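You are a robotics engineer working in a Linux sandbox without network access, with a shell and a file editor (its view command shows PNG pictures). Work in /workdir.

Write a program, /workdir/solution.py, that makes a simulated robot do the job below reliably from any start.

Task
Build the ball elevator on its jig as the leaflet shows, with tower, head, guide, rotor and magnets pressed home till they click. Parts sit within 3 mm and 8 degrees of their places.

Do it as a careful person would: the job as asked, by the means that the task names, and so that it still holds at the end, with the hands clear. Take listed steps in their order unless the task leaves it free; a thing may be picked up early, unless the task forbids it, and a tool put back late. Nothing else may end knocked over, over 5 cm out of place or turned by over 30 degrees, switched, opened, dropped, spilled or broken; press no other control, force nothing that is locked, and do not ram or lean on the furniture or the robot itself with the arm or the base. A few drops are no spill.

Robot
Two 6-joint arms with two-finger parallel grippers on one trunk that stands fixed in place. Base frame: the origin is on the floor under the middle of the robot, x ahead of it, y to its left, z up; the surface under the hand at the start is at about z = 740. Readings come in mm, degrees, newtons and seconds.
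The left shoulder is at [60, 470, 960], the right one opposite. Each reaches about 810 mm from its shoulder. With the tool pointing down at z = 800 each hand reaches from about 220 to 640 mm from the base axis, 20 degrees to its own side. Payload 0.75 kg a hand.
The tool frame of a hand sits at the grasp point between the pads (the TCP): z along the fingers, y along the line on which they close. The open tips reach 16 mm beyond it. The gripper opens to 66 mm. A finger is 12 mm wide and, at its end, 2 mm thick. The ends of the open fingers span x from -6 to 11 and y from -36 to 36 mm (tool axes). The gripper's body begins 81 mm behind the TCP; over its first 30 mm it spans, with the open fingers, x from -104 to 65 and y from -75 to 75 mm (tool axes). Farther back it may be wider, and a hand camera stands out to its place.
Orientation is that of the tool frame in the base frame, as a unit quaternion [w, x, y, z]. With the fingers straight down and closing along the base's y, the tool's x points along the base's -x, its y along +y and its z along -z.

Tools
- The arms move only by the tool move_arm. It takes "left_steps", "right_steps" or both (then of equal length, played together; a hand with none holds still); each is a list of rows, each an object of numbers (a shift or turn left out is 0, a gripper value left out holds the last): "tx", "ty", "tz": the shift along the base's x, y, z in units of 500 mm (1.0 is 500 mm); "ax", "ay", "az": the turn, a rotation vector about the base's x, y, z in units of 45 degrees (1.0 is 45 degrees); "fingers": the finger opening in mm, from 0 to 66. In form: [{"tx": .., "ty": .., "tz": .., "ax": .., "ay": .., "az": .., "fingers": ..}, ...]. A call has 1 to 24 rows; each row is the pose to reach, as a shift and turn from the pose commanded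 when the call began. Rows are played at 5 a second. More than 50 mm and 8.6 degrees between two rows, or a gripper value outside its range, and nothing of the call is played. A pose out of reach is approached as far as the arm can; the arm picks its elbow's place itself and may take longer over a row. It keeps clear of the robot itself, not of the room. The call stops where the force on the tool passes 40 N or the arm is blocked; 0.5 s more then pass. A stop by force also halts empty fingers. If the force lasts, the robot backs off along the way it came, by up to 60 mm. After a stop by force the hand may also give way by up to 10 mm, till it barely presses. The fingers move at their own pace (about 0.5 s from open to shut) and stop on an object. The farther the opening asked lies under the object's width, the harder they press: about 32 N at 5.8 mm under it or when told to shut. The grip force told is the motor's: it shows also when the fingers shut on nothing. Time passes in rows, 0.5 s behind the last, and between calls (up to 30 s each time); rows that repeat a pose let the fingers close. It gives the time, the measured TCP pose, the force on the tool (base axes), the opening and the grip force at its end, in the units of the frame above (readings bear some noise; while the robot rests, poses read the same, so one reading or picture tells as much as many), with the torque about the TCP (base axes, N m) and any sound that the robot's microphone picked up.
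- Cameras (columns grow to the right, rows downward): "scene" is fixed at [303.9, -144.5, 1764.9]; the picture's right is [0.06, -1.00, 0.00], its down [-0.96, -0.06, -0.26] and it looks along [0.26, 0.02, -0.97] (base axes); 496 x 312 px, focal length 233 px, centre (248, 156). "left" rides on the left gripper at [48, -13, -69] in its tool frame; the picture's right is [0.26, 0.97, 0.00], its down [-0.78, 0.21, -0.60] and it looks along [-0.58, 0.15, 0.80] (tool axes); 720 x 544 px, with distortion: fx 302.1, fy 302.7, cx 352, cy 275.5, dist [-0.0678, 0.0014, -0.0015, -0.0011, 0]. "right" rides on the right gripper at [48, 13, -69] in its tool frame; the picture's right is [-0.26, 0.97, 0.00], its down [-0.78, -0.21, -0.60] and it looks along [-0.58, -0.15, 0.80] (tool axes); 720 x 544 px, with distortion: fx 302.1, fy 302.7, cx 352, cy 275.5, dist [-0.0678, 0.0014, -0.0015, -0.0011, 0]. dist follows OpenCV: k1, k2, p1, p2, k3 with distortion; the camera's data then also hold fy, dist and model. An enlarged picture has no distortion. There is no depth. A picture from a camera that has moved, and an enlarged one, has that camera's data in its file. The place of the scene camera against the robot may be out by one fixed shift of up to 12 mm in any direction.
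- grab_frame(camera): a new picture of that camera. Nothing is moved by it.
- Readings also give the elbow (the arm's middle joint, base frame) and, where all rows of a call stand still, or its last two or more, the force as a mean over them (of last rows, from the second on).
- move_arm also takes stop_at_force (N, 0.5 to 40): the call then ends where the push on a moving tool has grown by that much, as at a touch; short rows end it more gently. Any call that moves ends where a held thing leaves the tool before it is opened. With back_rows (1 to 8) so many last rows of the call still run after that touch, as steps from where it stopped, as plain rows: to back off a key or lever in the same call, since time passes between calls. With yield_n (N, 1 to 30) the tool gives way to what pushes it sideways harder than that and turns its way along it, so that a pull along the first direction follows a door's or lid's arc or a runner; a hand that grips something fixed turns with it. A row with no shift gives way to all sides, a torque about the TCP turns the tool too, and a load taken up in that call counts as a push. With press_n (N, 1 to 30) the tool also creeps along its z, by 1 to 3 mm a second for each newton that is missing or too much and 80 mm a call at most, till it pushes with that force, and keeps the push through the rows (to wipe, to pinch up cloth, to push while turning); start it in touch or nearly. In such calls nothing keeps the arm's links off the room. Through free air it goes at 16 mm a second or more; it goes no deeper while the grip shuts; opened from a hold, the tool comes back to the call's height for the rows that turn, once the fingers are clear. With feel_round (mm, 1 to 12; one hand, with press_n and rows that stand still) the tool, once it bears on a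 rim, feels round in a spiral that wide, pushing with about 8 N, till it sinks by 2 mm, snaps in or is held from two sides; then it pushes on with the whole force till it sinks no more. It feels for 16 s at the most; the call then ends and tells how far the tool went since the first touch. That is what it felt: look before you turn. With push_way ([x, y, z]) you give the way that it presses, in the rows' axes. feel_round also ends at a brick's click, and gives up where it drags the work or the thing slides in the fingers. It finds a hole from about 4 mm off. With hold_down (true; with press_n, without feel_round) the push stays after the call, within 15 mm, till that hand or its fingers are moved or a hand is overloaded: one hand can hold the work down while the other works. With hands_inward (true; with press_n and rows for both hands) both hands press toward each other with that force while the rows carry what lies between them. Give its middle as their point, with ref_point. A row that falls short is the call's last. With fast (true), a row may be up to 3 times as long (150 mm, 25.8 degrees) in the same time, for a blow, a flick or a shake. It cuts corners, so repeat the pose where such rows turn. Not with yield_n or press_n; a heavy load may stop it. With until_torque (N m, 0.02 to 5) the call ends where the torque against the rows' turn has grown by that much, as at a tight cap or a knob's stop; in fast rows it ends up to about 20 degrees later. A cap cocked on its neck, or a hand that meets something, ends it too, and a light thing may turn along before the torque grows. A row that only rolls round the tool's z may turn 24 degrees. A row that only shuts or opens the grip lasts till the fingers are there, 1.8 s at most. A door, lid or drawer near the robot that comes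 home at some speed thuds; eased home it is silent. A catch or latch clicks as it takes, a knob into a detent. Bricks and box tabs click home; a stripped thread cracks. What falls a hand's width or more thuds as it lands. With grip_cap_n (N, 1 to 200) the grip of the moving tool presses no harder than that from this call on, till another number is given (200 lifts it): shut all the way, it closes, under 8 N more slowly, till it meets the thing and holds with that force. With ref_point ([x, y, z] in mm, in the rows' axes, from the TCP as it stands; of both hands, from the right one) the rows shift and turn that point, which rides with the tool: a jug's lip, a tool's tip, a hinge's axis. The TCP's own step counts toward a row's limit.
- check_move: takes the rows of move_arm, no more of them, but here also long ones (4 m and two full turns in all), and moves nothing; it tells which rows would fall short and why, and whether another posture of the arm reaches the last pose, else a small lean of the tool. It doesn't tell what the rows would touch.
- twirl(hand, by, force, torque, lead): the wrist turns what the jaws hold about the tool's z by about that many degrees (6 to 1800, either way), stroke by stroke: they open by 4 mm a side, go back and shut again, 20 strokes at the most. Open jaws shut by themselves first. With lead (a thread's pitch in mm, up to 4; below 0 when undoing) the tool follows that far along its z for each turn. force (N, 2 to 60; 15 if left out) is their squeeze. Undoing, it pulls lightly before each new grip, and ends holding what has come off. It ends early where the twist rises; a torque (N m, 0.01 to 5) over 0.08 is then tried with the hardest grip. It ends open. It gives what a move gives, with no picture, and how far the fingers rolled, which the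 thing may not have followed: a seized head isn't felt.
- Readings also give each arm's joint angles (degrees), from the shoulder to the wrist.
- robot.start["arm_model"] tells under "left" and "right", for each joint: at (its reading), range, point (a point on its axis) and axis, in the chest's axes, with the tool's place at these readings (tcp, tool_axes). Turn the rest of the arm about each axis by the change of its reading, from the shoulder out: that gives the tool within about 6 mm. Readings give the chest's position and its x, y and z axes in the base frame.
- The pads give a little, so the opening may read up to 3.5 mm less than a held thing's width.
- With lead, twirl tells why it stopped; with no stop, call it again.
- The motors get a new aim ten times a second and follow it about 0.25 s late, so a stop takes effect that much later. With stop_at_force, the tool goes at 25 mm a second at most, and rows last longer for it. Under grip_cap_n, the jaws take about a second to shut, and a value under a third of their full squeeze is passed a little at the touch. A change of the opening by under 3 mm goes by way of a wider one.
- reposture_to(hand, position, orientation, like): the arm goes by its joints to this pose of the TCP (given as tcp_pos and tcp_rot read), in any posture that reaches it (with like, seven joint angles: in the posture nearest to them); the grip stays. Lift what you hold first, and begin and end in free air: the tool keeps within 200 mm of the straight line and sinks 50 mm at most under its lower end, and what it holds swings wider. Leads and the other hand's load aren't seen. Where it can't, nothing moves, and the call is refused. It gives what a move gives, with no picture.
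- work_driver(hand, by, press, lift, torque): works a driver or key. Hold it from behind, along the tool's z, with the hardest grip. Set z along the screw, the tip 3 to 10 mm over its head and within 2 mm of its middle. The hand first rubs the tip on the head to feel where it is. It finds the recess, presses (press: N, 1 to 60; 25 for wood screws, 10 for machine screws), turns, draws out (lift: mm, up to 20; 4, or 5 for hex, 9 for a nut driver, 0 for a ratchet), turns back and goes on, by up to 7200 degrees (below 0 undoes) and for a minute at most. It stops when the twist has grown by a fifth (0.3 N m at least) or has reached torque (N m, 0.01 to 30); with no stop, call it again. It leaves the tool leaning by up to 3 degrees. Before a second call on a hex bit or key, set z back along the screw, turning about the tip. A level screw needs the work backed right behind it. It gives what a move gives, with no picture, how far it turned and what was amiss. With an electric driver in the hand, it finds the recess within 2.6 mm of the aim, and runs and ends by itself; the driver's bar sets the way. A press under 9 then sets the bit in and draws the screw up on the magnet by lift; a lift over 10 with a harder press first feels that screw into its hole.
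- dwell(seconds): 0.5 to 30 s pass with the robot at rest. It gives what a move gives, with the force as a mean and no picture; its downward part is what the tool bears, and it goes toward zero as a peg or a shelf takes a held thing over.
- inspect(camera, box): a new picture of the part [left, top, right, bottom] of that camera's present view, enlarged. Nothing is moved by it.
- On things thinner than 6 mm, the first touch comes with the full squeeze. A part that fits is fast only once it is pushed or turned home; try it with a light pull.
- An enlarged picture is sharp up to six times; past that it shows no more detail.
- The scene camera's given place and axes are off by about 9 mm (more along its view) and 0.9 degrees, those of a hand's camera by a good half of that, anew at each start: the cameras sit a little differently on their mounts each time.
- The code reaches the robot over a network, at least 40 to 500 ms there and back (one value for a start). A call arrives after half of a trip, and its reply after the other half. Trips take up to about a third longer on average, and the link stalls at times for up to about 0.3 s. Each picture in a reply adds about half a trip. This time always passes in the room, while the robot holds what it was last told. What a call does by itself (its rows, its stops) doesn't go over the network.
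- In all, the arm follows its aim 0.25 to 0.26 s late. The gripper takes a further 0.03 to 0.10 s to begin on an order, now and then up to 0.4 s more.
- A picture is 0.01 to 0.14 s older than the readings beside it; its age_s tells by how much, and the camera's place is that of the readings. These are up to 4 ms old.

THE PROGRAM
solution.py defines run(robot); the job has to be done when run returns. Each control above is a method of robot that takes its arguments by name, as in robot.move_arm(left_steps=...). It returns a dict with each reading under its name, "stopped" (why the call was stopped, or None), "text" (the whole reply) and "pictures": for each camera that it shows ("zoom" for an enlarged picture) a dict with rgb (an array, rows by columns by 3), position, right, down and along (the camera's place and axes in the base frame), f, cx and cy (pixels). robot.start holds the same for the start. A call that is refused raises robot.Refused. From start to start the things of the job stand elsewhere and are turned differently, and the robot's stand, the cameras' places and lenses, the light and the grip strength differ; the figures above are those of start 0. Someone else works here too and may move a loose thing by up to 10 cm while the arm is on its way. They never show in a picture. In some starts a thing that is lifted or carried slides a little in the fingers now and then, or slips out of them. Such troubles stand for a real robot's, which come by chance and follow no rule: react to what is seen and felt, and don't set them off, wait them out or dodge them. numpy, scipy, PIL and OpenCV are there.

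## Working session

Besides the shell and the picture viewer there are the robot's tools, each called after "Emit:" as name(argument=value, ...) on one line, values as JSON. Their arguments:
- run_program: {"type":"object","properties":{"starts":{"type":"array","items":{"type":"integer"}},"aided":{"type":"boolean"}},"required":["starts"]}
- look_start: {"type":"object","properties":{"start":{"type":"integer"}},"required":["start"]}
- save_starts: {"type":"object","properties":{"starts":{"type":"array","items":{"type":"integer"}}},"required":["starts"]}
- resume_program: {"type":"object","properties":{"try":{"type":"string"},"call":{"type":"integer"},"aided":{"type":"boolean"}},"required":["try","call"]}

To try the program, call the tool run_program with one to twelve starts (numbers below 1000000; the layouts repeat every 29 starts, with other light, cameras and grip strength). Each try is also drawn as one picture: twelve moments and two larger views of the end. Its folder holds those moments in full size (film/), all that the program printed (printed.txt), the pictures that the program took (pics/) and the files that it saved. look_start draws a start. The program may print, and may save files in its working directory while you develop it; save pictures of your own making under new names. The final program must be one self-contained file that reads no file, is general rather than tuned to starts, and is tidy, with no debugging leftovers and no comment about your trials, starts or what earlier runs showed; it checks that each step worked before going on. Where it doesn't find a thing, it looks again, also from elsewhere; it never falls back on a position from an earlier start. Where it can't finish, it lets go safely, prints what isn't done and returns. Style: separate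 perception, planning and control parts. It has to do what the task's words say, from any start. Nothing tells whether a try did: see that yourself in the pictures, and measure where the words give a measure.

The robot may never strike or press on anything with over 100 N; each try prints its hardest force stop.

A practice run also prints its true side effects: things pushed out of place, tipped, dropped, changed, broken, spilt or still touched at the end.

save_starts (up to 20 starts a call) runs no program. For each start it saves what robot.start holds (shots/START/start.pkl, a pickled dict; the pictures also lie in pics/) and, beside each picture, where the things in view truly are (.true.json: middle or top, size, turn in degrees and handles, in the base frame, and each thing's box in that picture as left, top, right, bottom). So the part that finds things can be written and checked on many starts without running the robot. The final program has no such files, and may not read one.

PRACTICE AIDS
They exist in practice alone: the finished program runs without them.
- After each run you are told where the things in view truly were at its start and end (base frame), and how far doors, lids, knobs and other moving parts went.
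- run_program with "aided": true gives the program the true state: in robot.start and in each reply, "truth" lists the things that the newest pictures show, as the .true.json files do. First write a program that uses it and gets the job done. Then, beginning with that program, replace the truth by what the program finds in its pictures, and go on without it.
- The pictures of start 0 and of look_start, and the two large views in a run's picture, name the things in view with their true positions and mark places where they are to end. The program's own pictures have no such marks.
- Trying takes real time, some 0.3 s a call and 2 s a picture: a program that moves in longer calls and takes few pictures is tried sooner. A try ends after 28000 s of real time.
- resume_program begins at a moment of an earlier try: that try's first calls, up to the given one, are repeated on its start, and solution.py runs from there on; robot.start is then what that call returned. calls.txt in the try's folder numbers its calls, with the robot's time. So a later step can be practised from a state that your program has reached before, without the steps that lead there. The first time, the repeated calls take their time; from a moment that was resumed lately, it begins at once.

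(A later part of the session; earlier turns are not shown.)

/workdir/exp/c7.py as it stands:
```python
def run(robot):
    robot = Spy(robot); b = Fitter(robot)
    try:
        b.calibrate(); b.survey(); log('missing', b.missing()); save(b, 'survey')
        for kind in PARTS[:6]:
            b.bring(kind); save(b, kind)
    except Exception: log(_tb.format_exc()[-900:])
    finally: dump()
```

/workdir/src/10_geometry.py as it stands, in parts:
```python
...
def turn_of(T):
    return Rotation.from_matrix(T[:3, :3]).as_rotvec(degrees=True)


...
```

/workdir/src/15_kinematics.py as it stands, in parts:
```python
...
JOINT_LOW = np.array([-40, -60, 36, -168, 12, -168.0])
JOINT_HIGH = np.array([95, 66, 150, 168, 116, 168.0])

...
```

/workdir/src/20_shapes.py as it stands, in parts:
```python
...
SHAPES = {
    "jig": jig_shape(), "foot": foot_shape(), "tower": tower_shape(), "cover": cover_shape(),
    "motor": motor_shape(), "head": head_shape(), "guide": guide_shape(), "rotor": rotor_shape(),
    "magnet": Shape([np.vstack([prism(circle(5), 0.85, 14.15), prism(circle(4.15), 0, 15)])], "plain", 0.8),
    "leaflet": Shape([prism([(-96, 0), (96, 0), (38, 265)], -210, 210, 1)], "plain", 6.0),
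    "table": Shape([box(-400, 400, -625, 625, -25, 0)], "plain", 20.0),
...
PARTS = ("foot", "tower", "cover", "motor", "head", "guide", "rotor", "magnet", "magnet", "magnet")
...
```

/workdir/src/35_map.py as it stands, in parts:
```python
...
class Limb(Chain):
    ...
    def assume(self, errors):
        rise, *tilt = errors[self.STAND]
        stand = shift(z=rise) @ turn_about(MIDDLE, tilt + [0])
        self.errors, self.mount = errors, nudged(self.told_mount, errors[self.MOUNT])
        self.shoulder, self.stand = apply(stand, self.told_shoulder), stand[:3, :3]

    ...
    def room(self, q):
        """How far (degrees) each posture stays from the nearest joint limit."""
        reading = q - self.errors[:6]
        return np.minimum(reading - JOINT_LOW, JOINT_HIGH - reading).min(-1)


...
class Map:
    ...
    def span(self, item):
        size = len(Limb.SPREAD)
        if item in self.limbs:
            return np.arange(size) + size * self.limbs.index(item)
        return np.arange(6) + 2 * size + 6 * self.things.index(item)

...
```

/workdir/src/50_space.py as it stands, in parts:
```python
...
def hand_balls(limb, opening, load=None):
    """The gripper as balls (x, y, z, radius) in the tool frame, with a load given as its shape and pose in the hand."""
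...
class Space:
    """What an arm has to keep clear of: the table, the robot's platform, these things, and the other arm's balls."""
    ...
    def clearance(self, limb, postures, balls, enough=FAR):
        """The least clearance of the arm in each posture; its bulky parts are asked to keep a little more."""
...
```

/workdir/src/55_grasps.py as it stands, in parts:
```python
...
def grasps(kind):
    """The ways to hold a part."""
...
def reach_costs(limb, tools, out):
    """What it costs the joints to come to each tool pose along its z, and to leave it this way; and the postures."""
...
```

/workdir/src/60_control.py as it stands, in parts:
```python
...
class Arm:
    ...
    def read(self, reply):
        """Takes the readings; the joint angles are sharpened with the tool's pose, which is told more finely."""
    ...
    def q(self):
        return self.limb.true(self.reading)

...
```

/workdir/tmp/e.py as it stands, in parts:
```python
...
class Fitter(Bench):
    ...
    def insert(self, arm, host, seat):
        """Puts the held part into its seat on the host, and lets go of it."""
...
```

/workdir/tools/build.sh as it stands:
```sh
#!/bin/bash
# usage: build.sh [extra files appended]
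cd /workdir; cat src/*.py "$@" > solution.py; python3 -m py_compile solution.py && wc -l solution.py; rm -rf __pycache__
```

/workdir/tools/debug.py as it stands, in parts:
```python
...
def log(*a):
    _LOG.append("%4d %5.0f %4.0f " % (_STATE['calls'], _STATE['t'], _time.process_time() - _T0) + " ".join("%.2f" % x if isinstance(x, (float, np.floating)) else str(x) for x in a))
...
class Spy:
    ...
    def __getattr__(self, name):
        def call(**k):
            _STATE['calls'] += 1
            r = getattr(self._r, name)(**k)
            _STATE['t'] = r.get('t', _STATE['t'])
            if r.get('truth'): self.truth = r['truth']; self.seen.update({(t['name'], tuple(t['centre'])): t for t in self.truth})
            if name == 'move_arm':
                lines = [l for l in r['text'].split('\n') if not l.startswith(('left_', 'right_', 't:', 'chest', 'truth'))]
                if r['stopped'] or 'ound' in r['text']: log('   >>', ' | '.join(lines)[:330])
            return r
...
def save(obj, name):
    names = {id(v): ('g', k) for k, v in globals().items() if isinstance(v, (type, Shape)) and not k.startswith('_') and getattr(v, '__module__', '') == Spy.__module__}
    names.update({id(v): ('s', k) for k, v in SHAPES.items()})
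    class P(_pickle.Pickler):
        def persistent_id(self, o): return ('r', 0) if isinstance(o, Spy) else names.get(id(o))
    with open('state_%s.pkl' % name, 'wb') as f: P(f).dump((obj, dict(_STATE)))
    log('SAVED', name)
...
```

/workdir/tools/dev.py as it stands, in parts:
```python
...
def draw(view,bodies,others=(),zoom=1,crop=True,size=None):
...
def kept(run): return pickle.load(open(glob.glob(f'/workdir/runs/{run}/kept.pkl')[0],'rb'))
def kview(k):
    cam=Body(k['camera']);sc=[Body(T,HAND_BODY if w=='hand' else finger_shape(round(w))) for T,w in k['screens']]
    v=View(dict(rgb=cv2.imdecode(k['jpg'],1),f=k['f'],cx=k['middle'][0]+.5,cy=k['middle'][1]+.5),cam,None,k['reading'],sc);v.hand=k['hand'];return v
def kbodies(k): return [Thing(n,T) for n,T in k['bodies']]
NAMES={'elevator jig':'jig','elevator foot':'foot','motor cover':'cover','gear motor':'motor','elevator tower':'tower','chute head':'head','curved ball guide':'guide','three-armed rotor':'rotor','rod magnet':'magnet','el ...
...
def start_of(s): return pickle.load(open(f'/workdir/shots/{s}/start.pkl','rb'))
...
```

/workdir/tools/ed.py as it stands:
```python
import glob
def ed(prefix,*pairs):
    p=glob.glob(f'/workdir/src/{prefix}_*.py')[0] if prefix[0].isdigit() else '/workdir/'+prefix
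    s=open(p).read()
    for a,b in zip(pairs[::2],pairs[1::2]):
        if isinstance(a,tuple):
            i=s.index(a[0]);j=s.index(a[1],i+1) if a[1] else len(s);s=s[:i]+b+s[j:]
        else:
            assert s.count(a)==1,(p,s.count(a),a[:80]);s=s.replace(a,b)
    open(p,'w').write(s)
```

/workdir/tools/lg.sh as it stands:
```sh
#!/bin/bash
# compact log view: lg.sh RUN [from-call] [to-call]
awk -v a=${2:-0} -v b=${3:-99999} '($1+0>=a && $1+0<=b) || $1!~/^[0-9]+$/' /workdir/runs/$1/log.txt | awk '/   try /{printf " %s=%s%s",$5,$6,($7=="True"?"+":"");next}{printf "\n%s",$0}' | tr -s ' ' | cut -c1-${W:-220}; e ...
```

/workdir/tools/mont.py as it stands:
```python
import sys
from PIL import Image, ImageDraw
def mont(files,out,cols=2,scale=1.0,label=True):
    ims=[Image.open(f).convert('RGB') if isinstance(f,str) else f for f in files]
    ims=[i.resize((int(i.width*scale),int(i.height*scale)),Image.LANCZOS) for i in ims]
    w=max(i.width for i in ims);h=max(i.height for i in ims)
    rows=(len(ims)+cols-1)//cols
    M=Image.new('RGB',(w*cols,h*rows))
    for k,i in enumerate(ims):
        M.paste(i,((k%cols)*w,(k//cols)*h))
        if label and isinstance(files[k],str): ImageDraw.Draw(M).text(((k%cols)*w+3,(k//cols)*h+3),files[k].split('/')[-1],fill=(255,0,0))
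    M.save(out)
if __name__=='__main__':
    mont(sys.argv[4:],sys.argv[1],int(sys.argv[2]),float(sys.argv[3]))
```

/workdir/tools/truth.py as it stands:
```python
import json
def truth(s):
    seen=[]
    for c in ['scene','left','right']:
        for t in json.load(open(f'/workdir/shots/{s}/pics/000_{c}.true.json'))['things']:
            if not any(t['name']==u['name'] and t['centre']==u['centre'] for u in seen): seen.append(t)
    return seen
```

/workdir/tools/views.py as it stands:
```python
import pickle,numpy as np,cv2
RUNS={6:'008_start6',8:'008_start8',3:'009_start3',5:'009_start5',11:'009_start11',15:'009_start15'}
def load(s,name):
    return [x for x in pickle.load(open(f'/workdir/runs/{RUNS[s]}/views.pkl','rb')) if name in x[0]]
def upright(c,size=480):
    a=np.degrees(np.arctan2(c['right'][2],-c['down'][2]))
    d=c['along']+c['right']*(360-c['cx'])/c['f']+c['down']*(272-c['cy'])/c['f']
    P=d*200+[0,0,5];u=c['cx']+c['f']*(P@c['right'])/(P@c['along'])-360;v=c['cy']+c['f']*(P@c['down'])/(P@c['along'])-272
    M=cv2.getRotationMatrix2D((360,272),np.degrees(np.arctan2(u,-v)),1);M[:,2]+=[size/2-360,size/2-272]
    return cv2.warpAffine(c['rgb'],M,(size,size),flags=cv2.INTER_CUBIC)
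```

```bash
cd /workdir && grep -n "SAVED" runs/025_start*/log.txt; n=$(grep "SAVED survey" runs/025_start5/log.txt | awk '{print $1}'); W=260 tools/lg.sh 025_start5 $n
```

```text
runs/025_start16/log.txt:89: 175   360   36 SAVED survey
runs/025_start2/log.txt:69: 160   328   34 SAVED survey
runs/025_start5/log.txt:74: 166   326   32 SAVED survey
runs/025_start5/log.txt:104: 213   388   33 SAVED foot
runs/025_start5/log.txt:159: 297   503   38 SAVED tower

 166 326 32 poses foot [0.93 0.46 0.22 0.17]
 166 326 32 pinpoint foot 0.93 [0.2, 0.15] [306.16 32.16 740. ] rise 1.71
 166 326 32 missing []
 166 326 32 SAVED survey
 166 326 32 route foot 2.29 0.72 1.57 best [0.58 0.74] [1.57 1.41]
 166 326 32 PICK foot left [ 0.17 0. -0.98] [ 0. -1. 0.] 58.00
 170 336 32 glance foot 0.95 [-0.3 1.24 -2.24] 0.30 trim=2.27 trim=1.17 trim=1.30 trim=1.13
 176 342 32 glance foot 0.96 [ 0.14 0.1 -0.05] 0.07
 179 347 32 gripped foot 57.40 58.00 [-0.24 -0.33 0.32 0.03 -0.01 0.04]
 181 349 32 hold foot 0.94 57.40 [ 0.35 0.04 -0.59 0.16 -0.05 0.1 ]
 184 357 32 hold foot 0.95 57.40 [-0.03 0.01 -0.02 -0.16 -0.05 -0.06]
 189 364 33 line up [ 1.46 -0.65 5.09] [-0.26 0.42 -0.01] in hand [-0.04 -0.05 -0.09 -0.17 0.24 -0.01] ji0=1.00 fo0=0.88 ji1=1.00 fo1=0.88 ji2=0.97 fo2=0.76
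 193 366 33 line up [ 1.5 -0.18 5.16] [-0.18 0.67 -0.07] in hand [ 0.02 0.06 0.1 0.2 -0.28 0.04] ji0=1.00 fo0=0.88 fo1=0.92 ji2=0.48 fo2=0.26 trim=1.38 trim=1.38 trim=1.25 trim=1.76 trim=1.74 trim=0.87
 200 374 33 feed [-1.21 -0.25 5.1 ] F 0.00 [0. 0.] read [-3.24 -0.32 1.19] rot [ 0.1 -0.05 -0.21] 57.40
 201 375 33 feed [-0.85 -0.85 4.6 ] F 0.00 [-0.36 -0.08] read [-11.03 -2.37 2.36] rot [ 0.1 -0.04 -0.15] 57.40
 202 376 33 feed [-0.9 -0.78 2.51] F 0.00 [-0.62 -0.33] read [-7.9 -1.21 1.77] rot [ 0.15 0.02 -0.14] 57.40
 203 378 33 feed [-0.75 -0.75 1.33] F 0.00 [-0.89 -0.56] read [-7.04 -1.23 1.68] rot [ 0.14 0.02 -0.13] 57.40
 204 379 33 feed [ 0.04 -0.52 0.5 ] F 0.00 [-1.11 -0.79] read [-10.73 -3.47 3.36] rot [ 0.09 -0.03 -0.07] 57.40
 205 380 33 feed [ 0.17 -0.62 0.51] F 0.00 [-1.1 -0.95] read [-12.03 -2.88 4.96] rot [ 0.02 0.01 -0.03] 57.40
 206 381 33 feed [ 0.43 -0.56 0.13] F 2.00 [-1.05 -1.13] read [ 2.93 -1.76 12.2 ] rot [-0.09 -0.13 -0.02] 57.40
 207 383 33 feed [ 0.25 -0.52 0.21] F 4.50 [-0.92 -1.3 ] read [-11.3 -3.57 8.86] rot [-0.06 -0.1 -0.02] 57.40
 208 384 33 feed [ 0.36 -0.49 0.13] F 7.00 [-0.85 -1.45] read [-1.96 -1.6 12.79] rot [-0.08 -0.12 0.07] 57.40
 208 384 33 fed foot 0.13 0
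 213 388 33 SAVED foot
 213 388 34 route tower 2.79 1.48 inf best [ inf 1.42] [0.82 0.73]
 213 388 34 PICK tower right [ 0. -0.34 -0.94] [-1. 0. 0.] 29
 216 395 34 glance tower 0.86 [ 1.47 0.89 -4.63] 0.72 trim=0.57
 219 399 34 glance tower 0.84 [ 0.43 -0.05 -0.19] 0.20 trim=0.64
 223 404 34 gripped tower 28.50 29 [ 0.13 -0.49 -0.28 0.13 0.17 -0.09]
 225 406 35 hold tower 0.67 28.50 [-0.04 -0.13 0.16 0.09 -0.67 -0.24]
 225 406 35 SET DOWN [ 345. -225. 753.3]
 227 410 35 hold tower 0.82 28.50 [ 0.62 0.1 -0.31 -0.13 0.76 -0.17]
 229 413 35 feed [0.88 0.2 7.01] F 0.00 [0. 0.] read [0.52 1.36 0.9 ] rot [0.18 0. 0.12] 28.50
 230 414 36 feed [0.03 1.21 4.12] F 0.00 [0.26 0.06] read [-0.16 2.12 2.1 ] rot [ 0.07 -0.35 0.19] 28.50
 231 416 36 feed [-0.22 1.05 2.17] F 0.00 [0.27 0.42] read [-0.12 0.84 2. ] rot [ 0.07 -0.37 0.11] 28.50
 232 417 36 feed [-0.19 0.88 1.82] F 0.00 [0.21 0.74] read [-1.92 3.44 6.5 ] rot [ 0.07 -0.34 0.11] 28.50
 233 418 36 feed [-0.16 0.62 1.76] F 2.00 [0.15 1. ] read [ 0.8 2.4 11.6] rot [ 0.08 -0.3 0.11] 28.50
 242 432 36 poses tower [0.89 0.75 0.17]
 242 432 36 pinpoint tower 0.89 [0.2, 0.15] [ 344.32 -225.55 753.3 ] rise 4.38
 242 432 36 route tower 1.63 0.74 0.90 best [ inf 0.74] [0.83 0.74]
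 242 432 37 PICK tower right [-0.64 0. -0.77] [0. 1. 0.] 42
 246 441 37 glance tower 0.91 [ 0.79 0.49 -4. ] 0.64 trim=0.68
 249 444 37 glance tower 0.86 [ 0.02 0.33 -0. ] 0.14 trim=1.11 trim=0.39
 254 451 37 gripped tower 41.40 42 [ 0.26 0.12 0.17 0.28 -0.12 0.24]
 256 453 37 hold tower 0.88 41.40 [ 0.3 -0.07 0.17 0.34 -0.08 0.47]
 259 461 37 hold tower 0.88 41.40 [-2.69 -0.06 3.14 -0.16 -1.87 -0.21]
 264 468 37 line up [1.01 2.28 6.44] [ 0.08 -0.95 0.01] in hand [-0.01 0.15 -0.02 0.13 0. -0.05] ji0=1.00 fo0=0.98 to0=0.82 fo1=0.92 to1=0.92 ji2=0.91 fo2=0.76 to2=0.89
 268 470 38 line up [0.75 2.49 7.28] [-0.12 -1.2 -0.1 ] in hand [-0.01 -0.12 0.15 -0.11 0.03 0.05] ji0=1.00 fo0=0.98 to0=0.81 fo1=0.95 to1=0.87 ji2=0.93 fo2=0.46 to2=0.67 trim=1.88 trim=3.09 trim=2.90 trim=1.53 trim=1.53 trim=2.53 trim=1.83 trim=1.94
 277 480 38 feed [-1.38 0.46 10.01] F 0.00 [0. 0.] read [-0.44 0.29 2.19] rot [-0.12 -0.16 -0.05] 41.40
 278 482 38 feed [-1.45 0.25 9.77] F 0.00 [-0.41 0.14] read [-0.79 1.16 3.09] rot [-0.12 -0.28 -0.02] 41.40
 279 483 38 feed [-0.87 0.43 7.21] F 2.00 [-0.85 0.21] read [-3.3 0.66 3.35] rot [-0.07 -0.17 -0.28] 41.40
 280 484 38 feed [-1. 0.28 5.79] F 1.00 [-1.11 0.34] read [-2.01 -0.3 3.26] rot [-0.07 -0.19 -0.32] 41.40
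 281 485 38 feed [-0.74 0.25 4.12] F 1.00 [-1.41 0.42] read [-3.67 4.32 2.56] rot [-0.11 -0.22 -0.41] 41.40
 282 486 38 feed [-0.14 -0.4 2.92] F 1.00 [-1.63 0.5 ] read [-2.49 -0.44 3.26] rot [ 0.08 -0.22 -0.24] 41.40
 283 488 38 feed [-0.13 -0.51 2.73] F 1.00 [-1.67 0.38] read [-1.48 -1.23 4.77] rot [ 0.12 -0.26 -0.23] 41.40
 284 489 38 feed [-0.44 -0.57 2.24] F 3.25 [-1.71 0.23] read [-2.84 0.85 8.36] rot [ 0.16 -0.28 -0.23] 41.40
 285 490 38 feed [-0.44 -0.61 2.24] F 6.06 [-1.84 0.06] read [-4.59 6.09 11.96] rot [ 0.1 -0.38 -0.24] 41.40
 286 491 38 feed [-0.59 -0.71 2.16] F 9.58 [-1.97 -0.13] read [-2.45 -0.04 13.76] rot [ 0.08 -0.44 -0.12] 41.40
 287 493 38 feed [-0.78 -0.77 2.08] F 13.97 [-2.15 -0.34] read [-5.51 3.29 18.13] rot [ 0.07 -0.5 -0.1 ] 41.40
 288 494 38 feed [-0.89 -0.94 1.76] F 19.47 [-2.38 -0.57] read [-2.35 -5.77 22.53] rot [ 0.18 -0.45 -0.1 ] 41.40
 289 495 38 feed [-0.96 -0.41 1.3 ] F 26.00 [-2.65 -0.86] read [ -2.67 -10.83 25.2 ] rot [ 0.17 -0.34 -0.17] 41.40
 290 496 38 feed [-1.03 -0.22 0.34] F 26.00 [-2.94 -0.98] read [-3.97 -5.87 25.9 ] rot [ 0.14 -0.3 -0.21] 41.40
 291 498 38 feed [-0.9 0.05 -0.11] F 26.00 [-3.25 -1.04] read [-4.39 -6.29 24.69] rot [ 0.12 -0.22 -0.09] 41.40
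 292 499 38 feed [-0.54 -0.02 -0.2 ] F 26.00 [-3.52 -1.03] read [-7.19 -1.34 25.88] rot [ 0.14 -0.21 -0.09] 41.40
 292 499 38 fed tower -0.20 0
 297 503 38 SAVED tower
 297 503 38 route cover 3.83 1.87 1.96 best [1.87 1.15] [0.94 0.81]
 297 503 38 PICK cover left [ 0.98 0. -0.17] [0. 1. 0.] 25.90
 300 510 38 glance cover 0.98 [ 0.07 2.76 -2.06] 0.43 trim=2.60 trim=3.34 trim=1.04 trim=0.74
 306 517 38 glance cover 0.98 [-0.23 -0.03 0.04] 0.34 trim=1.76 trim=0.80
 311 523 38 gripped cover 25.50 25.90 [ 0.24 -0.09 -0.74 -0.07 0.07 0.13]
 313 525 38 hold cover 0.97 25.50 [ 0.01 0.04 -0.14 0.11 -0.34 -1.11]
 316 532 39 hold cover 0.99 25.50 [-0.11 -0.04 -0.12 0.36 0.41 0.04]
 321 536 39 line up [2.06 2.04 1.7 ] [ 0.28 -1.27 0.13] in hand [ 0.48 0.07 0.02 0.07 -1.01 -0.3 ] to0=0.33 co0=0.92 to1=0.31 co1=1.00 ji2=0.86 to2=0.53 fo2=0.63 co2=0.65
 321 536 39 Traceback (most recent call last):
 File "solution.py", line 2393, in run
 b.bring(kind); save(b, kind)
 ~~~~~~~^^^^^^
 File "solution.py", line 2345, in bring
 return self.insert(arm, host, inverse(host.T) @ goal)
 ~~~~~~~~~~~^^^^^^^^^^^^^^^^^^^^^^^^^^^^^^^^^^^
 File "solution.py", line 2315, in insert
 self.line_up(arm, host, observed)
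 ~~~~~~~~~~~~^^^^^^^^^^^^^^^^^^^^^
 File "solution.py", line 2276, in line_up
 raise Setback("the elevator isn't where it was")
<run_path>.Setback: the elevator isn't where it was
```

```bash
cd /workdir && for s in 16 2; do n=$(grep "SAVED survey" runs/025_start$s/log.txt | awk '{print $1}'); W=260 tools/lg.sh 025_start$s $n; done
```

```text
 175 360 36 poses head [0.88 0.43 0.24 0.13]
 175 360 36 pinpoint head 0.88 [0.2, 0.15] [ 404.63 -211.63 752. ] rise 4.02
 175 360 36 missing []
 175 360 36 SAVED survey
 175 360 37 Traceback (most recent call last):
 File "solution.py", line 2393, in run
 b.bring(kind); save(b, kind)
 ~~~~~~~^^^^^^
 File "solution.py", line 2339, in bring
 side, index, twist = route.first_hold(part.T, 0)
 ~~~~~~~~~~~~~~~~^^^^^^^^^^^
 File "solution.py", line 1686, in first_hold
 raise Setback("no way to take the %s to its place" % self.kind)
<run_path>.Setback: no way to take the foot to its place


 160 328 34 poses magnet [0.91 0.73 0.4 0.38]
 160 328 34 pinpoint magnet 0.91 [0.2, 0.15] [294.96 -33.26 740. ] rise 6.71
 160 328 34 missing []
 160 328 34 SAVED survey
 160 328 34 route foot 1.60 0.53 1.06 best [ inf 0.53] [2.26 1.06]
 160 328 34 PICK foot right [ 0. 0. -1.] [ 0. -1. 0.] 58.00
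 163 334 34 glance foot 0.94 [ 0.04 0.48 -3.77] 0.30 trim=1.37 trim=0.47
 167 339 34 glance foot 0.94 [ 0.28 0.04 -0.23] 0.16 trim=1.19 trim=0.69
 172 346 34 gripped foot 57.20 58.00 [-0.03 0.43 -0.36 -0.38 0.12 0.06]
 174 349 34 hold foot 0.92 57.20 [ 1.05 -0.04 -0.33 0. 0.15 0.08]
 176 354 34 hold foot 0.89 57.20 [-0.1 -0.05 0.04 0.09 -0.01 -0.01]
 181 360 35 line up [-0.22 1.49 2.37] [ 0.28 -0.11 0.36] in hand [-0.01 0. -0. 0.06 0.07 0. ] ji0=0.46 fo0=0.88 ji1=0.28 fo1=0.92 ji2=0.99 fo2=0.23
 181 360 35 Traceback (most recent call last):
 File "solution.py", line 2393, in run
 b.bring(kind); save(b, kind)
 ~~~~~~~^^^^^^
 File "solution.py", line 2345, in bring
 return self.insert(arm, host, inverse(host.T) @ goal)
 ~~~~~~~~~~~^^^^^^^^^^^^^^^^^^^^^^^^^^^^^^^^^^^
 File "solution.py", line 2315, in insert
 self.line_up(arm, host, observed)
 ~~~~~~~~~~~~^^^^^^^^^^^^^^^^^^^^^
 File "solution.py", line 2276, in line_up
 raise Setback("the elevator isn't where it was")
<run_path>.Setback: the elevator isn't where it was
```

```bash
cd /workdir && sed -n 283,296p runs/025_start5/calls.txt | cut -c1-400; ls runs/025_start5; cat runs/025_start5/printed.txt | head; export OMP_NUM_THREADS=1; rm -f tmp/a.png; cat > tmp/v.py <<'E'
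exec(open('/workdir/tools/dev.py').read())
D=kept('025_start5');ks=[k for k in D['kept'] if k['call']>=264 and k['tag'] in('line','done')]
print([(k['tag'],k['call']) for k in ks])
mont([draw(kview(k),kbodies(k),kbodies(k),crop=False,size=520) for k in ks[3:]],3).save('tmp/a.png')
E
grep -n "def mont" -A8 tools/mont.py
```

```text
283 487.7 s move_arm
284 489.0 s move_arm
285 490.2 s move_arm
286 491.4 s move_arm
287 492.6 s move_arm
288 493.9 s move_arm
289 495.1 s move_arm
290 496.3 s move_arm
291 497.5 s move_arm
292 498.8 s move_arm
293 500.0 s move_arm
294 501.2 s move_arm
295 503.3 s move_arm
296 503.4 s inspect
calls.txt
film
film.png
kept.pkl
log.txt
pics
printed.txt
solution.py
state_foot.pkl
state_survey.pkl
state_tower.pkl
3:def mont(files,out,cols=2,scale=1.0,label=True):
4-    ims=[Image.open(f).convert('RGB') if isinstance(f,str) else f for f in files]
5-    ims=[i.resize((int(i.width*scale),int(i.height*scale)),Image.LANCZOS) for i in ims]
6-    w=max(i.width for i in ims);h=max(i.height for i in ims)
7-    rows=(len(ims)+cols-1)//cols
8-    M=Image.new('RGB',(w*cols,h*rows))
9-    for k,i in enumerate(ims):
10-        M.paste(i,((k%cols)*w,(k//cols)*h))
11-        if label and isinstance(files[k],str): ImageDraw.Draw(M).text(((k%cols)*w+3,(k//cols)*h+3),files[k].split('/')[-1],fill=(255,0,0))
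```

```bash
cd /workdir && export OMP_NUM_THREADS=1; cat > tools/show.py <<'E'
# show.py RUN tags from to [cols] [size] [raw]
import sys
exec(open('/workdir/tools/dev.py').read())
a=sys.argv
D=kept(a[1]);ks=[k for k in D['kept'] if int(a[3])<=k['call']<=int(a[4]) and k['tag'] in a[2].split(',')]
print([(k['tag'],k['call'],k['hand']) for k in ks])
cols=int(a[5]) if len(a)>5 else 3;size=int(a[6]) if len(a)>6 else 480
if os.path.exists('/workdir/tmp/a.png'): os.remove('/workdir/tmp/a.png')
mont([draw(kview(k),[] if len(a)>7 else kbodies(k),kbodies(k),crop=False,size=size) for k in ks],'/workdir/tmp/a.png',cols)
E
python3 tools/show.py 025_start5 line,done 266 330
```

```text
[('line', 268, 'right'), ('line', 268, 'right'), ('line', 268, 'left'), ('done', 296, 'left'), ('done', 297, 'right'), ('line', 321, 'left'), ('line', 321, 'left'), ('line', 321, 'right')]
```

View /workdir/tmp/a.png

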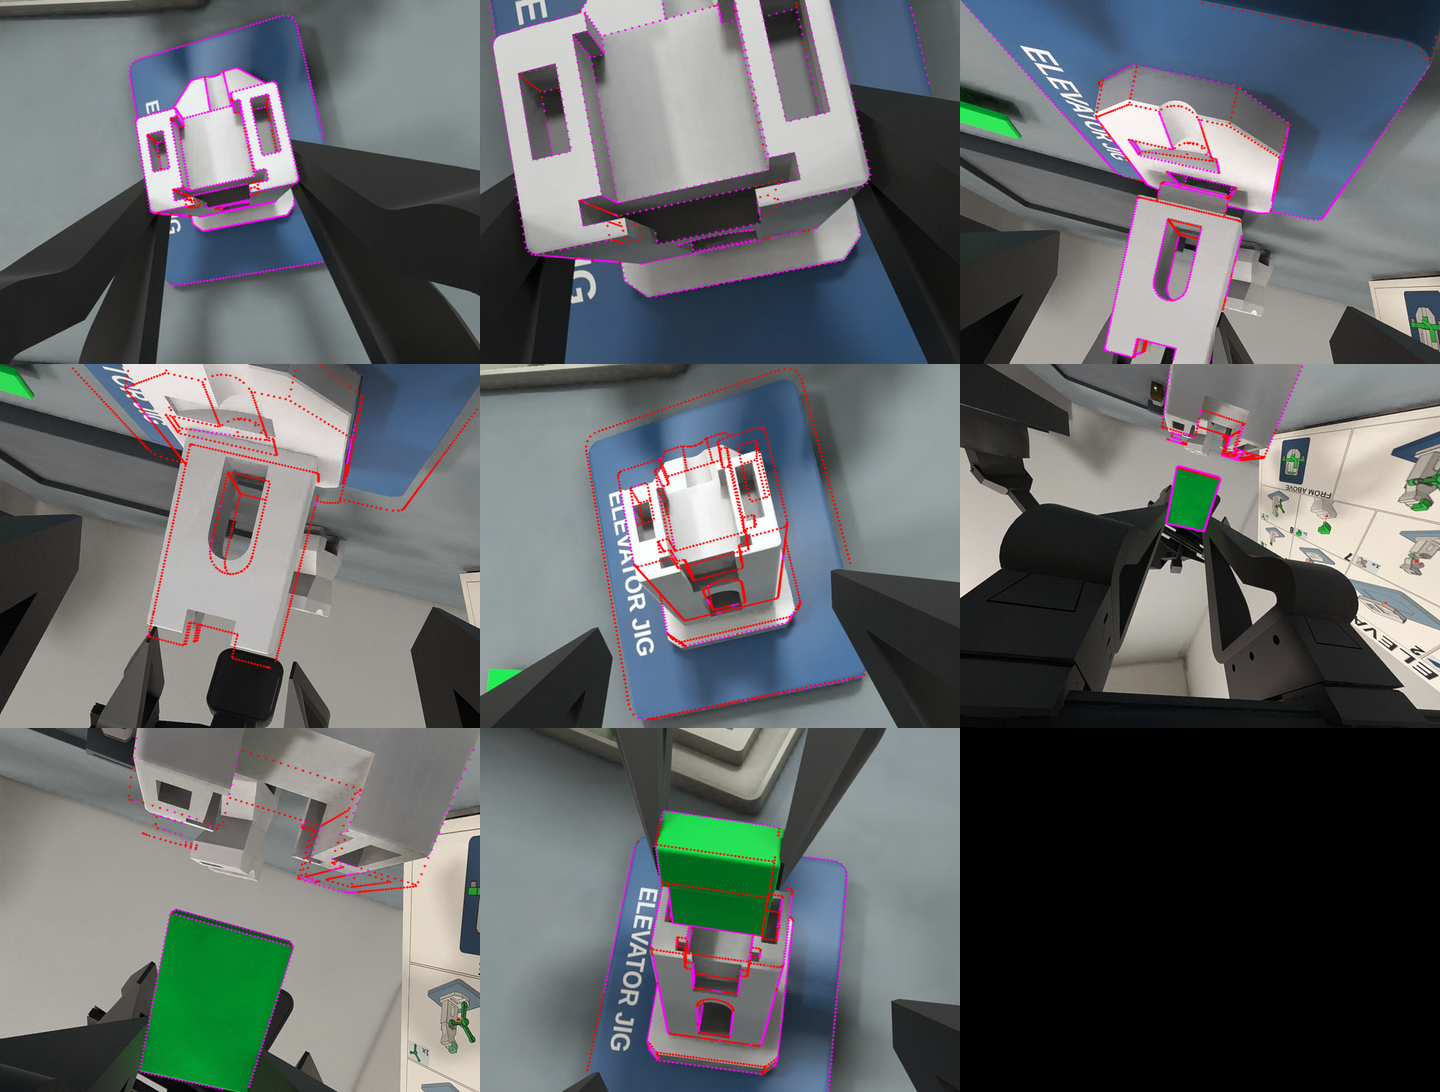

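```bash
cd /workdir && export OMP_NUM_THREADS=1; python3 - <<'E'
import sys;sys.path.insert(0,'tools')
from ed import ed
ed('35','limb.errors = limb.errors + step[self.span(limb)]','limb.assume(limb.errors + step[self.span(limb)])')
E
python3 tools/show.py 025_start5 done 296 296 1 1000 raw
```

```text
[('done', 296, 'left')]
```

View /workdir/tmp/a.png

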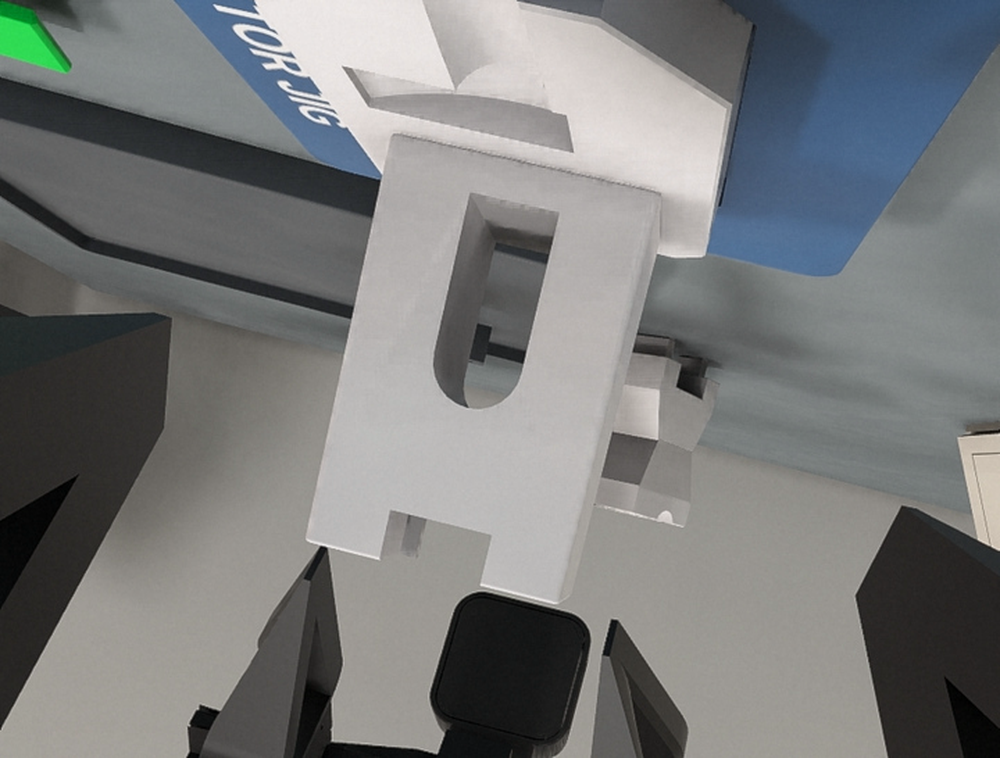

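```bash
cd /workdir && export OMP_NUM_THREADS=1; cat >> tools/dev.py <<'E'
def state(run,name):
    class U(pickle.Unpickler):
        def persistent_load(self, p): return None if p[0] == 'r' else SHAPES[p[1]] if p[0] == 's' else globals()[p[1]]
    return U(open(glob.glob(f'/workdir/runs/{run}/state_{name}.pkl')[0], 'rb')).load()[0]
def get(b,kind,i=0): return [t for t in b.things if t.kind==kind][i]
E
cat > tmp/t.py <<'E'
exec(open('/workdir/tools/dev.py').read())
b=state('025_start16','survey');f=get(b,'foot');limbs=[a.limb for a in b.arms]
for t in b.things: print(t.kind,t.T[:3,3],turn_of(t.T))
H=grasps('foot');sp=Space([t for t in b.things if t is not f])
for i,g in enumerate(H.tools):
    T=f.T@g;l=limbs[1];c,q=reach_costs(l,T[None],Z)
    if T[2,2]<-.3: print(i,H.widths[i],T[:3,2],T[:3,0],c,q[0,0],l.room(q[0]).min(),sp.clearance(l,q[0],hand_balls(l,64),8))
E
python3 tmp/t.py | cut -c1-200
```

```text
jig [476.98  -2.07 740.73] [ -0.41  -0.93 -89.71]
leaflet [825.29 -30.67 740.  ] [-0.    0.   -4.69]
table [640.   0. 740.] [0.  0.  0.5]
white tray [436.87 228.44 740.  ] [  0.    -0.01 -89.57]
dark tray [ 436.13 -239.5   740.  ] [  0.    -0.   179.48]
motor [ 487.54 -222.65  752.21] [ -0.03  -0.02 -81.76]
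rotor [609.04 149.6  739.64] [-0.17  0.18 97.8 ]
magnet [636.08 299.88 739.82] [-0.02  0.02 -1.72]
guide [376.76 218.31 748.47] [ 23.81 -11.03 134.32]
cover [373.49 -11.73 749.52] [ 6.86 89.88 -6.96]
magnet [313.91 272.3  740.15] [0.01 0.05 3.62]
foot [622.41 -68.74 740.03] [  0.15  -0.12 179.53]
tower [ 353.52 -402.18  749.  ] [  0.12   0.13 -88.  ]
magnet [488.63 372.11 740.09] [0.   0.01 9.4 ]
head [ 403.82 -212.2   751.47] [   0.12    0.24 -125.27]
0 58.0 [-0.  0. -1.] [ 1.   -0.01 -0.  ] [inf] [  35.99   78.71   11.23   -0.17   90.92 -143.54] -25.179649588588713 [-0.51  7.56  8.    7.56  8.  ]
1 58.0 [-0.  0. -1.] [-1.    0.01  0.  ] [inf] [35.63 78.71 11.23 -0.18 90.91 36.09] -25.179649588588713 [-0.64  7.38  8.    7.38  8.  ]
2 58.0 [ 0.17 -0.   -0.99] [ 0.99 -0.01  0.17] [inf] [  37.9    79.01   11.23   -6.38   82.79 -141.27] -25.179649588588713 [6.87 8.   8.   8.   8.  ]
3 58.0 [-0.18  0.   -0.98] [-0.98  0.01  0.18] [inf] [33.9  79.05 11.23  5.49 98.8  34.84] -25.179649588588713 [2.31 8.   8.   8.   8.  ]
4 58.0 [ 0.34 -0.   -0.94] [ 0.94 -0.01  0.34] [inf] [  39.92   79.92   11.23  -13.4    74.63 -137.78] -25.179649588588713 [6.79 8.   8.   8.   8.  ]
5 58.0 [-0.34  0.   -0.94] [-0.94  0.01  0.34] [inf] [ 32.36  79.85  11.23  10.92 106.47  34.43] -25.179649588588713 [3.35 8.   8.   8.   8.  ]
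6 58.0 [ 0.5  -0.   -0.87] [ 0.87 -0.01  0.5 ] [inf] [  41.97   79.09   16.05  -22.06   64.38 -131.72] -20.356410331372967 [6.01 8.   8.   8.   8.  ]
7 58.0 [-0.5   0.01 -0.87] [-0.87  0.01  0.5 ] [inf] [ 31.03  81.03  11.23  16.35 113.87  34.84] -25.179649588588713 [2.57 8.   8.   8.   8.  ]
8 58.0 [ 0.64 -0.   -0.77] [ 0.77 -0.01  0.64] [inf] [  43.96   68.62   41.66  -38.36   46.58 -114.58] -2.8389958777800075 [1.45 8.   8.   8.   8.  ]
9 58.0 [ 0.76 -0.01 -0.64] [ 0.64 -0.01  0.76] [inf] [ 45.8   66.64  51.36 -59.18  40.16 -94.1 ] -0.8579256098069692 [-26.15 -18.37   3.03 -14.15   8.  ]
10 58.0 [ 0.87 -0.01 -0.5 ] [ 0.5  -0.01  0.87] [inf] [ 47.36  67.52  56.28 -80.83  40.56 -73.1 ] -1.7319385207671871 [-38.31 -32.29 -26.16 -29.43 -19.03]
11 58.0 [ 0.94 -0.01 -0.34] [ 0.34 -0.    0.94] [inf] [ 48.56  70.47  57.63 -98.05  45.76 -57.02] -4.689625213263881 [-65.59 -61.46 -50.13 -53.59 -30.59]
36 58.0 [ 0.94 -0.01 -0.34] [-0.34  0.   -0.94] [inf] [ 48.35  69.74  57.63 -97.48  45.5  121.99] -3.9547358733194784 [-26.59 -22.47 -24.31 -22.75  -7.25]
37 58.0 [ 0.87 -0.01 -0.5 ] [-0.5   0.01 -0.87] [inf] [ 47.08  67.16  55.6  -79.75  40.5  105.27] -1.3771883462317902 [-22.97 -16.89  -0.17 -10.97   8.  ]
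38 58.0 [ 0.76 -0.01 -0.64] [-0.64  0.01 -0.76] [inf] [ 45.45  66.77  49.88 -57.8   40.6   83.88] -0.984011035539865 [-3.77  4.01  8.    8.    8.  ]
39 58.0 [-0.64  0.01 -0.76] [ 0.76 -0.01 -0.64] [inf] [  30.11   82.21   11.23   22.22  121.19 -143.53] -25.179649588588713 [-1. -1. -1. -1. -1.]
40 58.0 [ 0.64 -0.   -0.77] [-0.77  0.01 -0.64] [inf] [ 43.58  69.53  38.84 -37.13  47.87  63.43] -3.744755152184567 [5.46 8.   8.   8.   8.  ]
41 58.0 [-0.5   0.01 -0.87] [ 0.87 -0.01 -0.5 ] [inf] [  31.28   80.77   11.23   16.5   114.05 -144.82] -25.179649588588713 [-1. -1. -1. -1. -1.]
42 58.0 [ 0.5  -0.   -0.87] [-0.87  0.01 -0.5 ] [inf] [ 41.56  81.11  11.23 -21.45  66.83  46.73] -25.179649588588713 [6.1 8.  8.  8.  8. ]
43 58.0 [-0.34  0.   -0.94] [ 0.94 -0.01 -0.34] [inf] [  32.65   79.66   11.23   11.02  106.6  -145.24] -25.179649588588713 [ 2.84  8.   -1.    8.   -1.  ]
44 58.0 [ 0.34 -0.   -0.94] [-0.94  0.01 -0.34] [inf] [ 39.51  79.69  11.23 -13.29  74.76  41.76] -25.179649588588713 [6.69 8.   8.   8.   8.  ]
45 58.0 [-0.18  0.   -0.98] [ 0.98 -0.01 -0.18] [inf] [  34.23   78.95   11.23    5.54   98.88 -144.82] -25.179649588588713 [2.15 8.   8.   8.   8.  ]
46 58.0 [ 0.17 -0.   -0.99] [-0.99  0.01 -0.17] [inf] [37.51 78.9  11.23 -6.33 82.86 38.33] -25.179649588588713 [6.7 8.  8.  8.  8. ]
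47 13.2 [-0.  0. -1.] [-0.01 -1.   -0.  ] [inf] [ 37.77  78.64  11.23  -0.15  90.99 -51.77] -25.179649588588713 [7.76 8.   8.   8.   8.  ]
48 13.2 [-0.  0. -1.] [0.01 1.   0.  ] [inf] [ 37.26  78.63  11.23  -0.16  91.   127.73] -25.179649588588713 [7.83 8.   8.   8.   8.  ]
49 13.2 [-0.   -0.17 -0.99] [-0.01 -0.99  0.17] [inf] [ 40.18  79.    11.23  -7.74  97.12 -49.87] -25.179649588588713 [2.8 8.  8.  8.  8. ]
50 13.2 [-0.    0.17 -0.98] [0.01 0.98 0.17] [inf] [ 34.64  78.94  11.23   8.    84.95 124.79] -25.179649588588713 [5.14 8.   8.   7.18 8.  ]
51 13.2 [-0.   -0.34 -0.94] [-0.01 -0.94  0.34] [inf] [ 42.36  79.85  11.23 -15.01 103.24 -48.89] -25.179649588588713 [1.6  7.37 8.   8.   8.  ]
52 13.2 [ 0.    0.34 -0.94] [0.01 0.94 0.34] [inf] [ 31.93  79.85  11.23  16.86  79.21 120.74] -25.179649588588713 [3.65 8.   8.   7.69 8.  ]
53 13.2 [ 0.    0.5  -0.87] [-0.01 -0.87 -0.5 ] [inf] [ 29.77  79.03  15.29  26.69  72.29 -64.84] -21.731578221689755 [6.53 8.   8.   8.   8.  ]
54 13.2 [-0.01 -0.5  -0.87] [ 0.01  0.87 -0.5 ] [inf] [ 43.91  80.83  11.23 -22.31 109.37 130.76] -25.179649588588713 [5.19 8.   8.   8.   8.  ]
55 13.2 [ 0.    0.34 -0.94] [-0.01 -0.94 -0.34] [inf] [ 32.47  79.62  11.23  16.76  79.27 -58.67] -25.179649588588713 [0.95 7.05 8.   5.54 8.  ]
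56 13.2 [-0.   -0.34 -0.94] [ 0.01  0.94 -0.34] [inf] [ 41.95  79.65  11.23 -15.13 103.33 130.65] -25.179649588588713 [-0.4   6.85  8.    7.5   8.  ]
57 13.2 [-0.    0.17 -0.98] [-0.01 -0.98 -0.17] [inf] [ 35.17  78.83  11.23   7.96  84.98 -54.66] -25.179649588588713 [6.92 8.   8.   8.   8.  ]
58 13.2 [-0.   -0.17 -0.99] [ 0.01  0.99 -0.17] [inf] [ 39.72  78.89  11.23  -7.8   97.17 129.65] -25.179649588588713 [6.1 8.  8.  8.  8. ]
```

```bash
cd /workdir && export OMP_NUM_THREADS=1; python3 - <<'E'
exec(open('/workdir/tools/dev.py').read())
s=start_of(0);print(s['arm_model']['right']['range']);print(s.keys());print(s['text'][:1500])
for n in range(19):
    print(n,' '.join('%s(%d,%d)%d'%(NAMES[t['name']][:3],*t['centre'][:2],min(np.hypot(t['centre'][0]-60,t['centre'][1]-y) for y in(470,-470))) for t in truth(n) if NAMES.get(t['name']) in PARTS and min(np.hypot(t['centre'][0]-60,t['centre'][1]-y) for y in(470,-470))>620))
E
```

```text
[[-175.0, 175.0], [-104.0, 70.0], [0.0, 0.0], [2.0, 178.0], [-175.0, 175.0], [-105.0, 126.0], [-175.0, 175.0]]
dict_keys(['stopped', 'text', 't', 'left_tcp_pos', 'left_tcp_rot', 'left_contact_force', 'left_torque', 'left_gripper_width', 'left_finger_force', 'left_joint angles', 'left_elbow', 'right_tcp_pos', 'right_tcp_rot', 'right_contact_force', 'right_torque', 'right_gripper_width', 'right_finger_force', 'right_joint angles', 'right_elbow', 'chest position', 'chest axes', 'pictures', 'arm_model'])
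t: 0.0
left_tcp_pos: [284.6, 57.3, 1048.3]
left_tcp_rot: [-0.004, 0.0, 1.0, 0.006]
left_contact_force: [-0.8, -0.4, -0.3]
left_torque: [-0.02, -0.02, 0.01]
left_gripper_width: 65.9
left_finger_force: 0.1
left_joint angles: [61.4, 23.6, 0.0, 59.2, 0.0, 97.9, 61.4]
left_elbow: [144.0, 316.0, 1211.0]
right_tcp_pos: [424.0, -356.1, 1024.6]
right_tcp_rot: [-0.005, -0.001, 1.0, -0.003]
right_contact_force: [0.6, 0.6, 0.0]
right_torque: [0.01, -0.04, 0.01]
right_gripper_width: 65.9
right_finger_force: 0.1
right_joint angles: [17.5, 5.0, 0.0, 90.7, -0.1, 85.1, 17.3]
right_elbow: [141.0, -444.1, 1254.0]
chest position: [0.1, -0.1, 960.0]
chest axes: [[1.0, 0.0, 0.0], [0.0, 1.0, 0.0], [0.0, 0.0, 1.0]]
0 foo(606,-90)665 mag(582,15)692 mag(660,130)689
1 
2 gui(594,-108)645 mag(555,1)681 mag(593,36)687
3 cov(671,-326)627 hea(612,-185)621
4 foo(584,-60)665 mag(589,136)625 mag(566,70)645
5 
6 tow(576,-102)633
7 gui(640,173)651 mag(581,56)665
8 mag(574,27)678
9 gui(677,301)639
10 hea(635,-72)699 mag(655,242)637 mag(669,283)637
11 
12 
13 gui(638,-87)693 mag(636,187)641 mag(534,64)624
14 hea(613,144)641
15 mag(718,414)660
16 foo(621,-74)686 rot(619,142)648
17 hea(584,109)636 mag(688,290)653 mag(567,41)664
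18 gui(627,-95)679
```

```bash
cd /workdir && export OMP_NUM_THREADS=1; python3 - <<'E'
import sys;sys.path.insert(0,'tools')
from ed import ed
ed('15','JOINT_HIGH = np.array([95, 66,','JOINT_HIGH = np.array([95, 69.5,')
ed('tools/debug.py',"""                if r['stopped'] or 'ound' in r['text']: log('   >>', ' | '.join(lines)[:330])""",
"""                for l in lines:
                    key = ''.join(c for c in l if c.isalpha())
                    if r['stopped'] or 'ound' in l or 'lick' in l or 'thud' in l or key not in self.seen: log('   >>', l[:330])
                    self.seen[key] = 1""")
E
tools/build.sh tools/debug.py exp/c7.py
```

```text
2398 solution.py
```

Emit:
run_program(starts=[5,16,2], aided=true)

```text
start 5: the program ran to its end; ended at 523 s after 296 calls; force stops 0; side effects: tall cover is still touched; picture: runs/026_start5/film.png
truly, at the start (base frame, mm): elevator jig middle [460.0, 10.0, 747.0], turned -81.0 degrees; elevator foot middle [308.0, 31.0, 747.0], turned 117.0 degrees; motor cover middle [351.0, -56.0, 745.0], turned 175.0 degrees; gear motor middle [437.0, -237.0, 752.0], turned -30.0 degrees; elevator tower middle [232.0, -324.0, 776.0], turned -78.0 degrees; chute head middle [524.0, -263.0, 772.0], turned 40.0 degrees; curved ball guide middle [368.0, 367.0, 755.0], turned 26.0 degrees; three-armed rotor middle [328.0, 192.0, 755.0], turned -104.0 degrees; rod magnet middle [520.0, 500.0, 747.0], turned 29.0 degrees; rod magnet middle [591.0, 193.0, 747.0], turned 94.0 degrees; rod magnet middle [554.0, 422.0, 747.0], turned 113.0 degrees; rotor parts tray middle [351.0, 239.0, 746.0], turned -97.0 degrees; elevator parts tray middle [385.0, -240.0, 749.0], turned -90.0 degrees;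 ball elevator leaflet middle [754.0, -60.0, 873.0], turned -94.0 degrees
truly, at the end (base frame, mm): elevator jig middle [460.0, 10.0, 747.0], turned -80.0 degrees; elevator foot middle [460.0, 10.0, 756.0], turned -81.0 degrees; motor cover middle [467.0, -27.0, 854.0], turned -81.0 degrees; gear motor middle [437.0, -237.0, 752.0], turned -30.0 degrees; elevator tower middle [460.0, -12.0, 796.0], turned 99.0 degrees; chute head middle [524.0, -263.0, 772.0], turned 40.0 degrees; curved ball guide middle [368.0, 367.0, 755.0], turned 26.0 degrees; three-armed rotor middle [328.0, 192.0, 755.0], turned -104.0 degrees; rod magnet middle [591.0, 193.0, 747.0], turned 94.0 degrees; rod magnet middle [554.0, 422.0, 747.0], turned 113.0 degrees; elevator parts tray middle [385.0, -240.0, 749.0], turned -90.0 degrees; ball elevator leaflet middle [754.0, -60.0, 873.0], turned -94.0 degrees; rotor parts tray middle [351.0, 239.0, 746.0], turned -97.0 degrees

start 16: the program ran to its end; ended at 964 s after 567 calls; force stops 0; side effects: none; picture: runs/026_start16/film.png
truly, at the start (base frame, mm): elevator jig middle [475.0, -5.0, 747.0], turned -90.0 degrees; elevator foot middle [621.0, -74.0, 747.0], turned 179.0 degrees; motor cover middle [389.0, -16.0, 745.0], turned -9.0 degrees; gear motor middle [487.0, -237.0, 752.0], turned -30.0 degrees; elevator tower middle [351.0, -404.0, 776.0], turned -88.0 degrees; chute head middle [405.0, -212.0, 776.0], turned -125.0 degrees; curved ball guide middle [393.0, 217.0, 753.0], turned 136.0 degrees; three-armed rotor middle [619.0, 142.0, 751.0], turned 158.0 degrees; rod magnet middle [316.0, 270.0, 747.0], turned -12.0 degrees; rod magnet middle [637.0, 296.0, 747.0], turned -39.0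 degrees; rod magnet middle [491.0, 370.0, 747.0], turned 87.0 degrees; elevator parts tray middle [435.0, -240.0, 749.0], turned -90.0 degrees; rotor parts tray middle [435.0, 230.0, 746.0], turned -90.0 degrees
truly, at the end (base frame, mm): elevator jig middle [475.0, -5.0, 747.0], turned -90.0 degrees; elevator foot middle [475.0, -5.0, 756.0], turned -90.0 degrees; motor cover middle [475.0, -41.0, 823.0], turned -89.0 degrees; gear motor middle [475.0, -14.0, 826.0], turned -28.0 degrees; elevator tower middle [475.0, -27.0, 790.0], turned -89.0 degrees; chute head middle [476.0, -20.0, 851.0], turned -90.0 degrees; curved ball guide middle [479.0, -4.0, 885.0], turned -90.0 degrees; three-armed rotor middle [619.0, 142.0, 751.0], turned 158.0 degrees; rod magnet middle [316.0, 270.0, 747.0], turned -12.0 degrees; rod magnet middle [637.0, 296.0, 747.0], turned -39.0 degrees; rod magnet middle [491.0, 370.0, 747.0], turned 87.0 degrees; rotor parts tray middle [435.0, 230.0, 746.0], turned -90.0 degrees; elevator parts tray middle [435.0, -240.0, 749.0], turned -90.0 degrees; ball elevator leaflet middle [818.0, -33.0, 873.0], turned -95.0 degrees

start 2: the program ran to its end; ended at 664 s after 406 calls; force stops 0; side effects: none; picture: runs/026_start2/film.png
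truly, at the start (base frame, mm): elevator jig middle [424.0, -82.0, 747.0], turned 15.0 degrees; elevator foot middle [377.0, -298.0, 751.0], turned -86.0 degrees; motor cover middle [300.0, -192.0, 745.0], turned 56.0 degrees; gear motor middle [487.0, -337.0, 752.0], turned -30.0 degrees; elevator tower middle [581.0, -303.0, 776.0], turned 82.0 degrees; chute head middle [281.0, -359.0, 772.0], turned 6.0 degrees; curved ball guide middle [594.0, -108.0, 753.0], turned -41.0 degrees; three-armed rotor middle [523.0, 390.0, 751.0], turned -109.0 degrees; rod magnet middle [298.0, -34.0, 747.0], turned 41.0 degrees; rod magnet middle [555.0, 1.0, 747.0], turned 95.0 degrees; rod magnet middle [593.0, 36.0, 747.0], turned -62.0 degrees; rotor parts tray middle [412.0, 118.0, 746.0], turned -89.0 degrees; elevator parts tray middle [435.0, -340.0, 749.0], turned -90.0 degrees
truly, at the end (base frame, mm): elevator jig middle [424.0, -82.0, 747.0], turned 16.0 degrees; elevator foot middle [424.0, -82.0, 756.0], turned 16.0 degrees; motor cover middle [459.0, -72.0, 823.0], turned 16.0 degrees; gear motor middle [433.0, -79.0, 826.0], turned 72.0 degrees; elevator tower middle [445.0, -76.0, 790.0], turned 16.0 degrees; chute head middle [439.0, -76.0, 851.0], turned 17.0 degrees; curved ball guide middle [594.0, -108.0, 753.0], turned -41.0 degrees; three-armed rotor middle [523.0, 390.0, 751.0], turned -109.0 degrees; rod magnet middle [298.0, -34.0, 747.0], turned 41.0 degrees; rod magnet middle [555.0, 1.0, 747.0], turned 95.0 degrees; rod magnet middle [593.0, 36.0, 747.0], turned -62.0 degrees; rotor parts tray middle [412.0, 118.0, 746.0], turned -89.0 degrees; elevator parts tray middle [435.0, -340.0, 749.0], turned -90.0 degrees; ball elevator leaflet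 middle [776.0, -82.0, 873.0], turned -77.0 degrees
```

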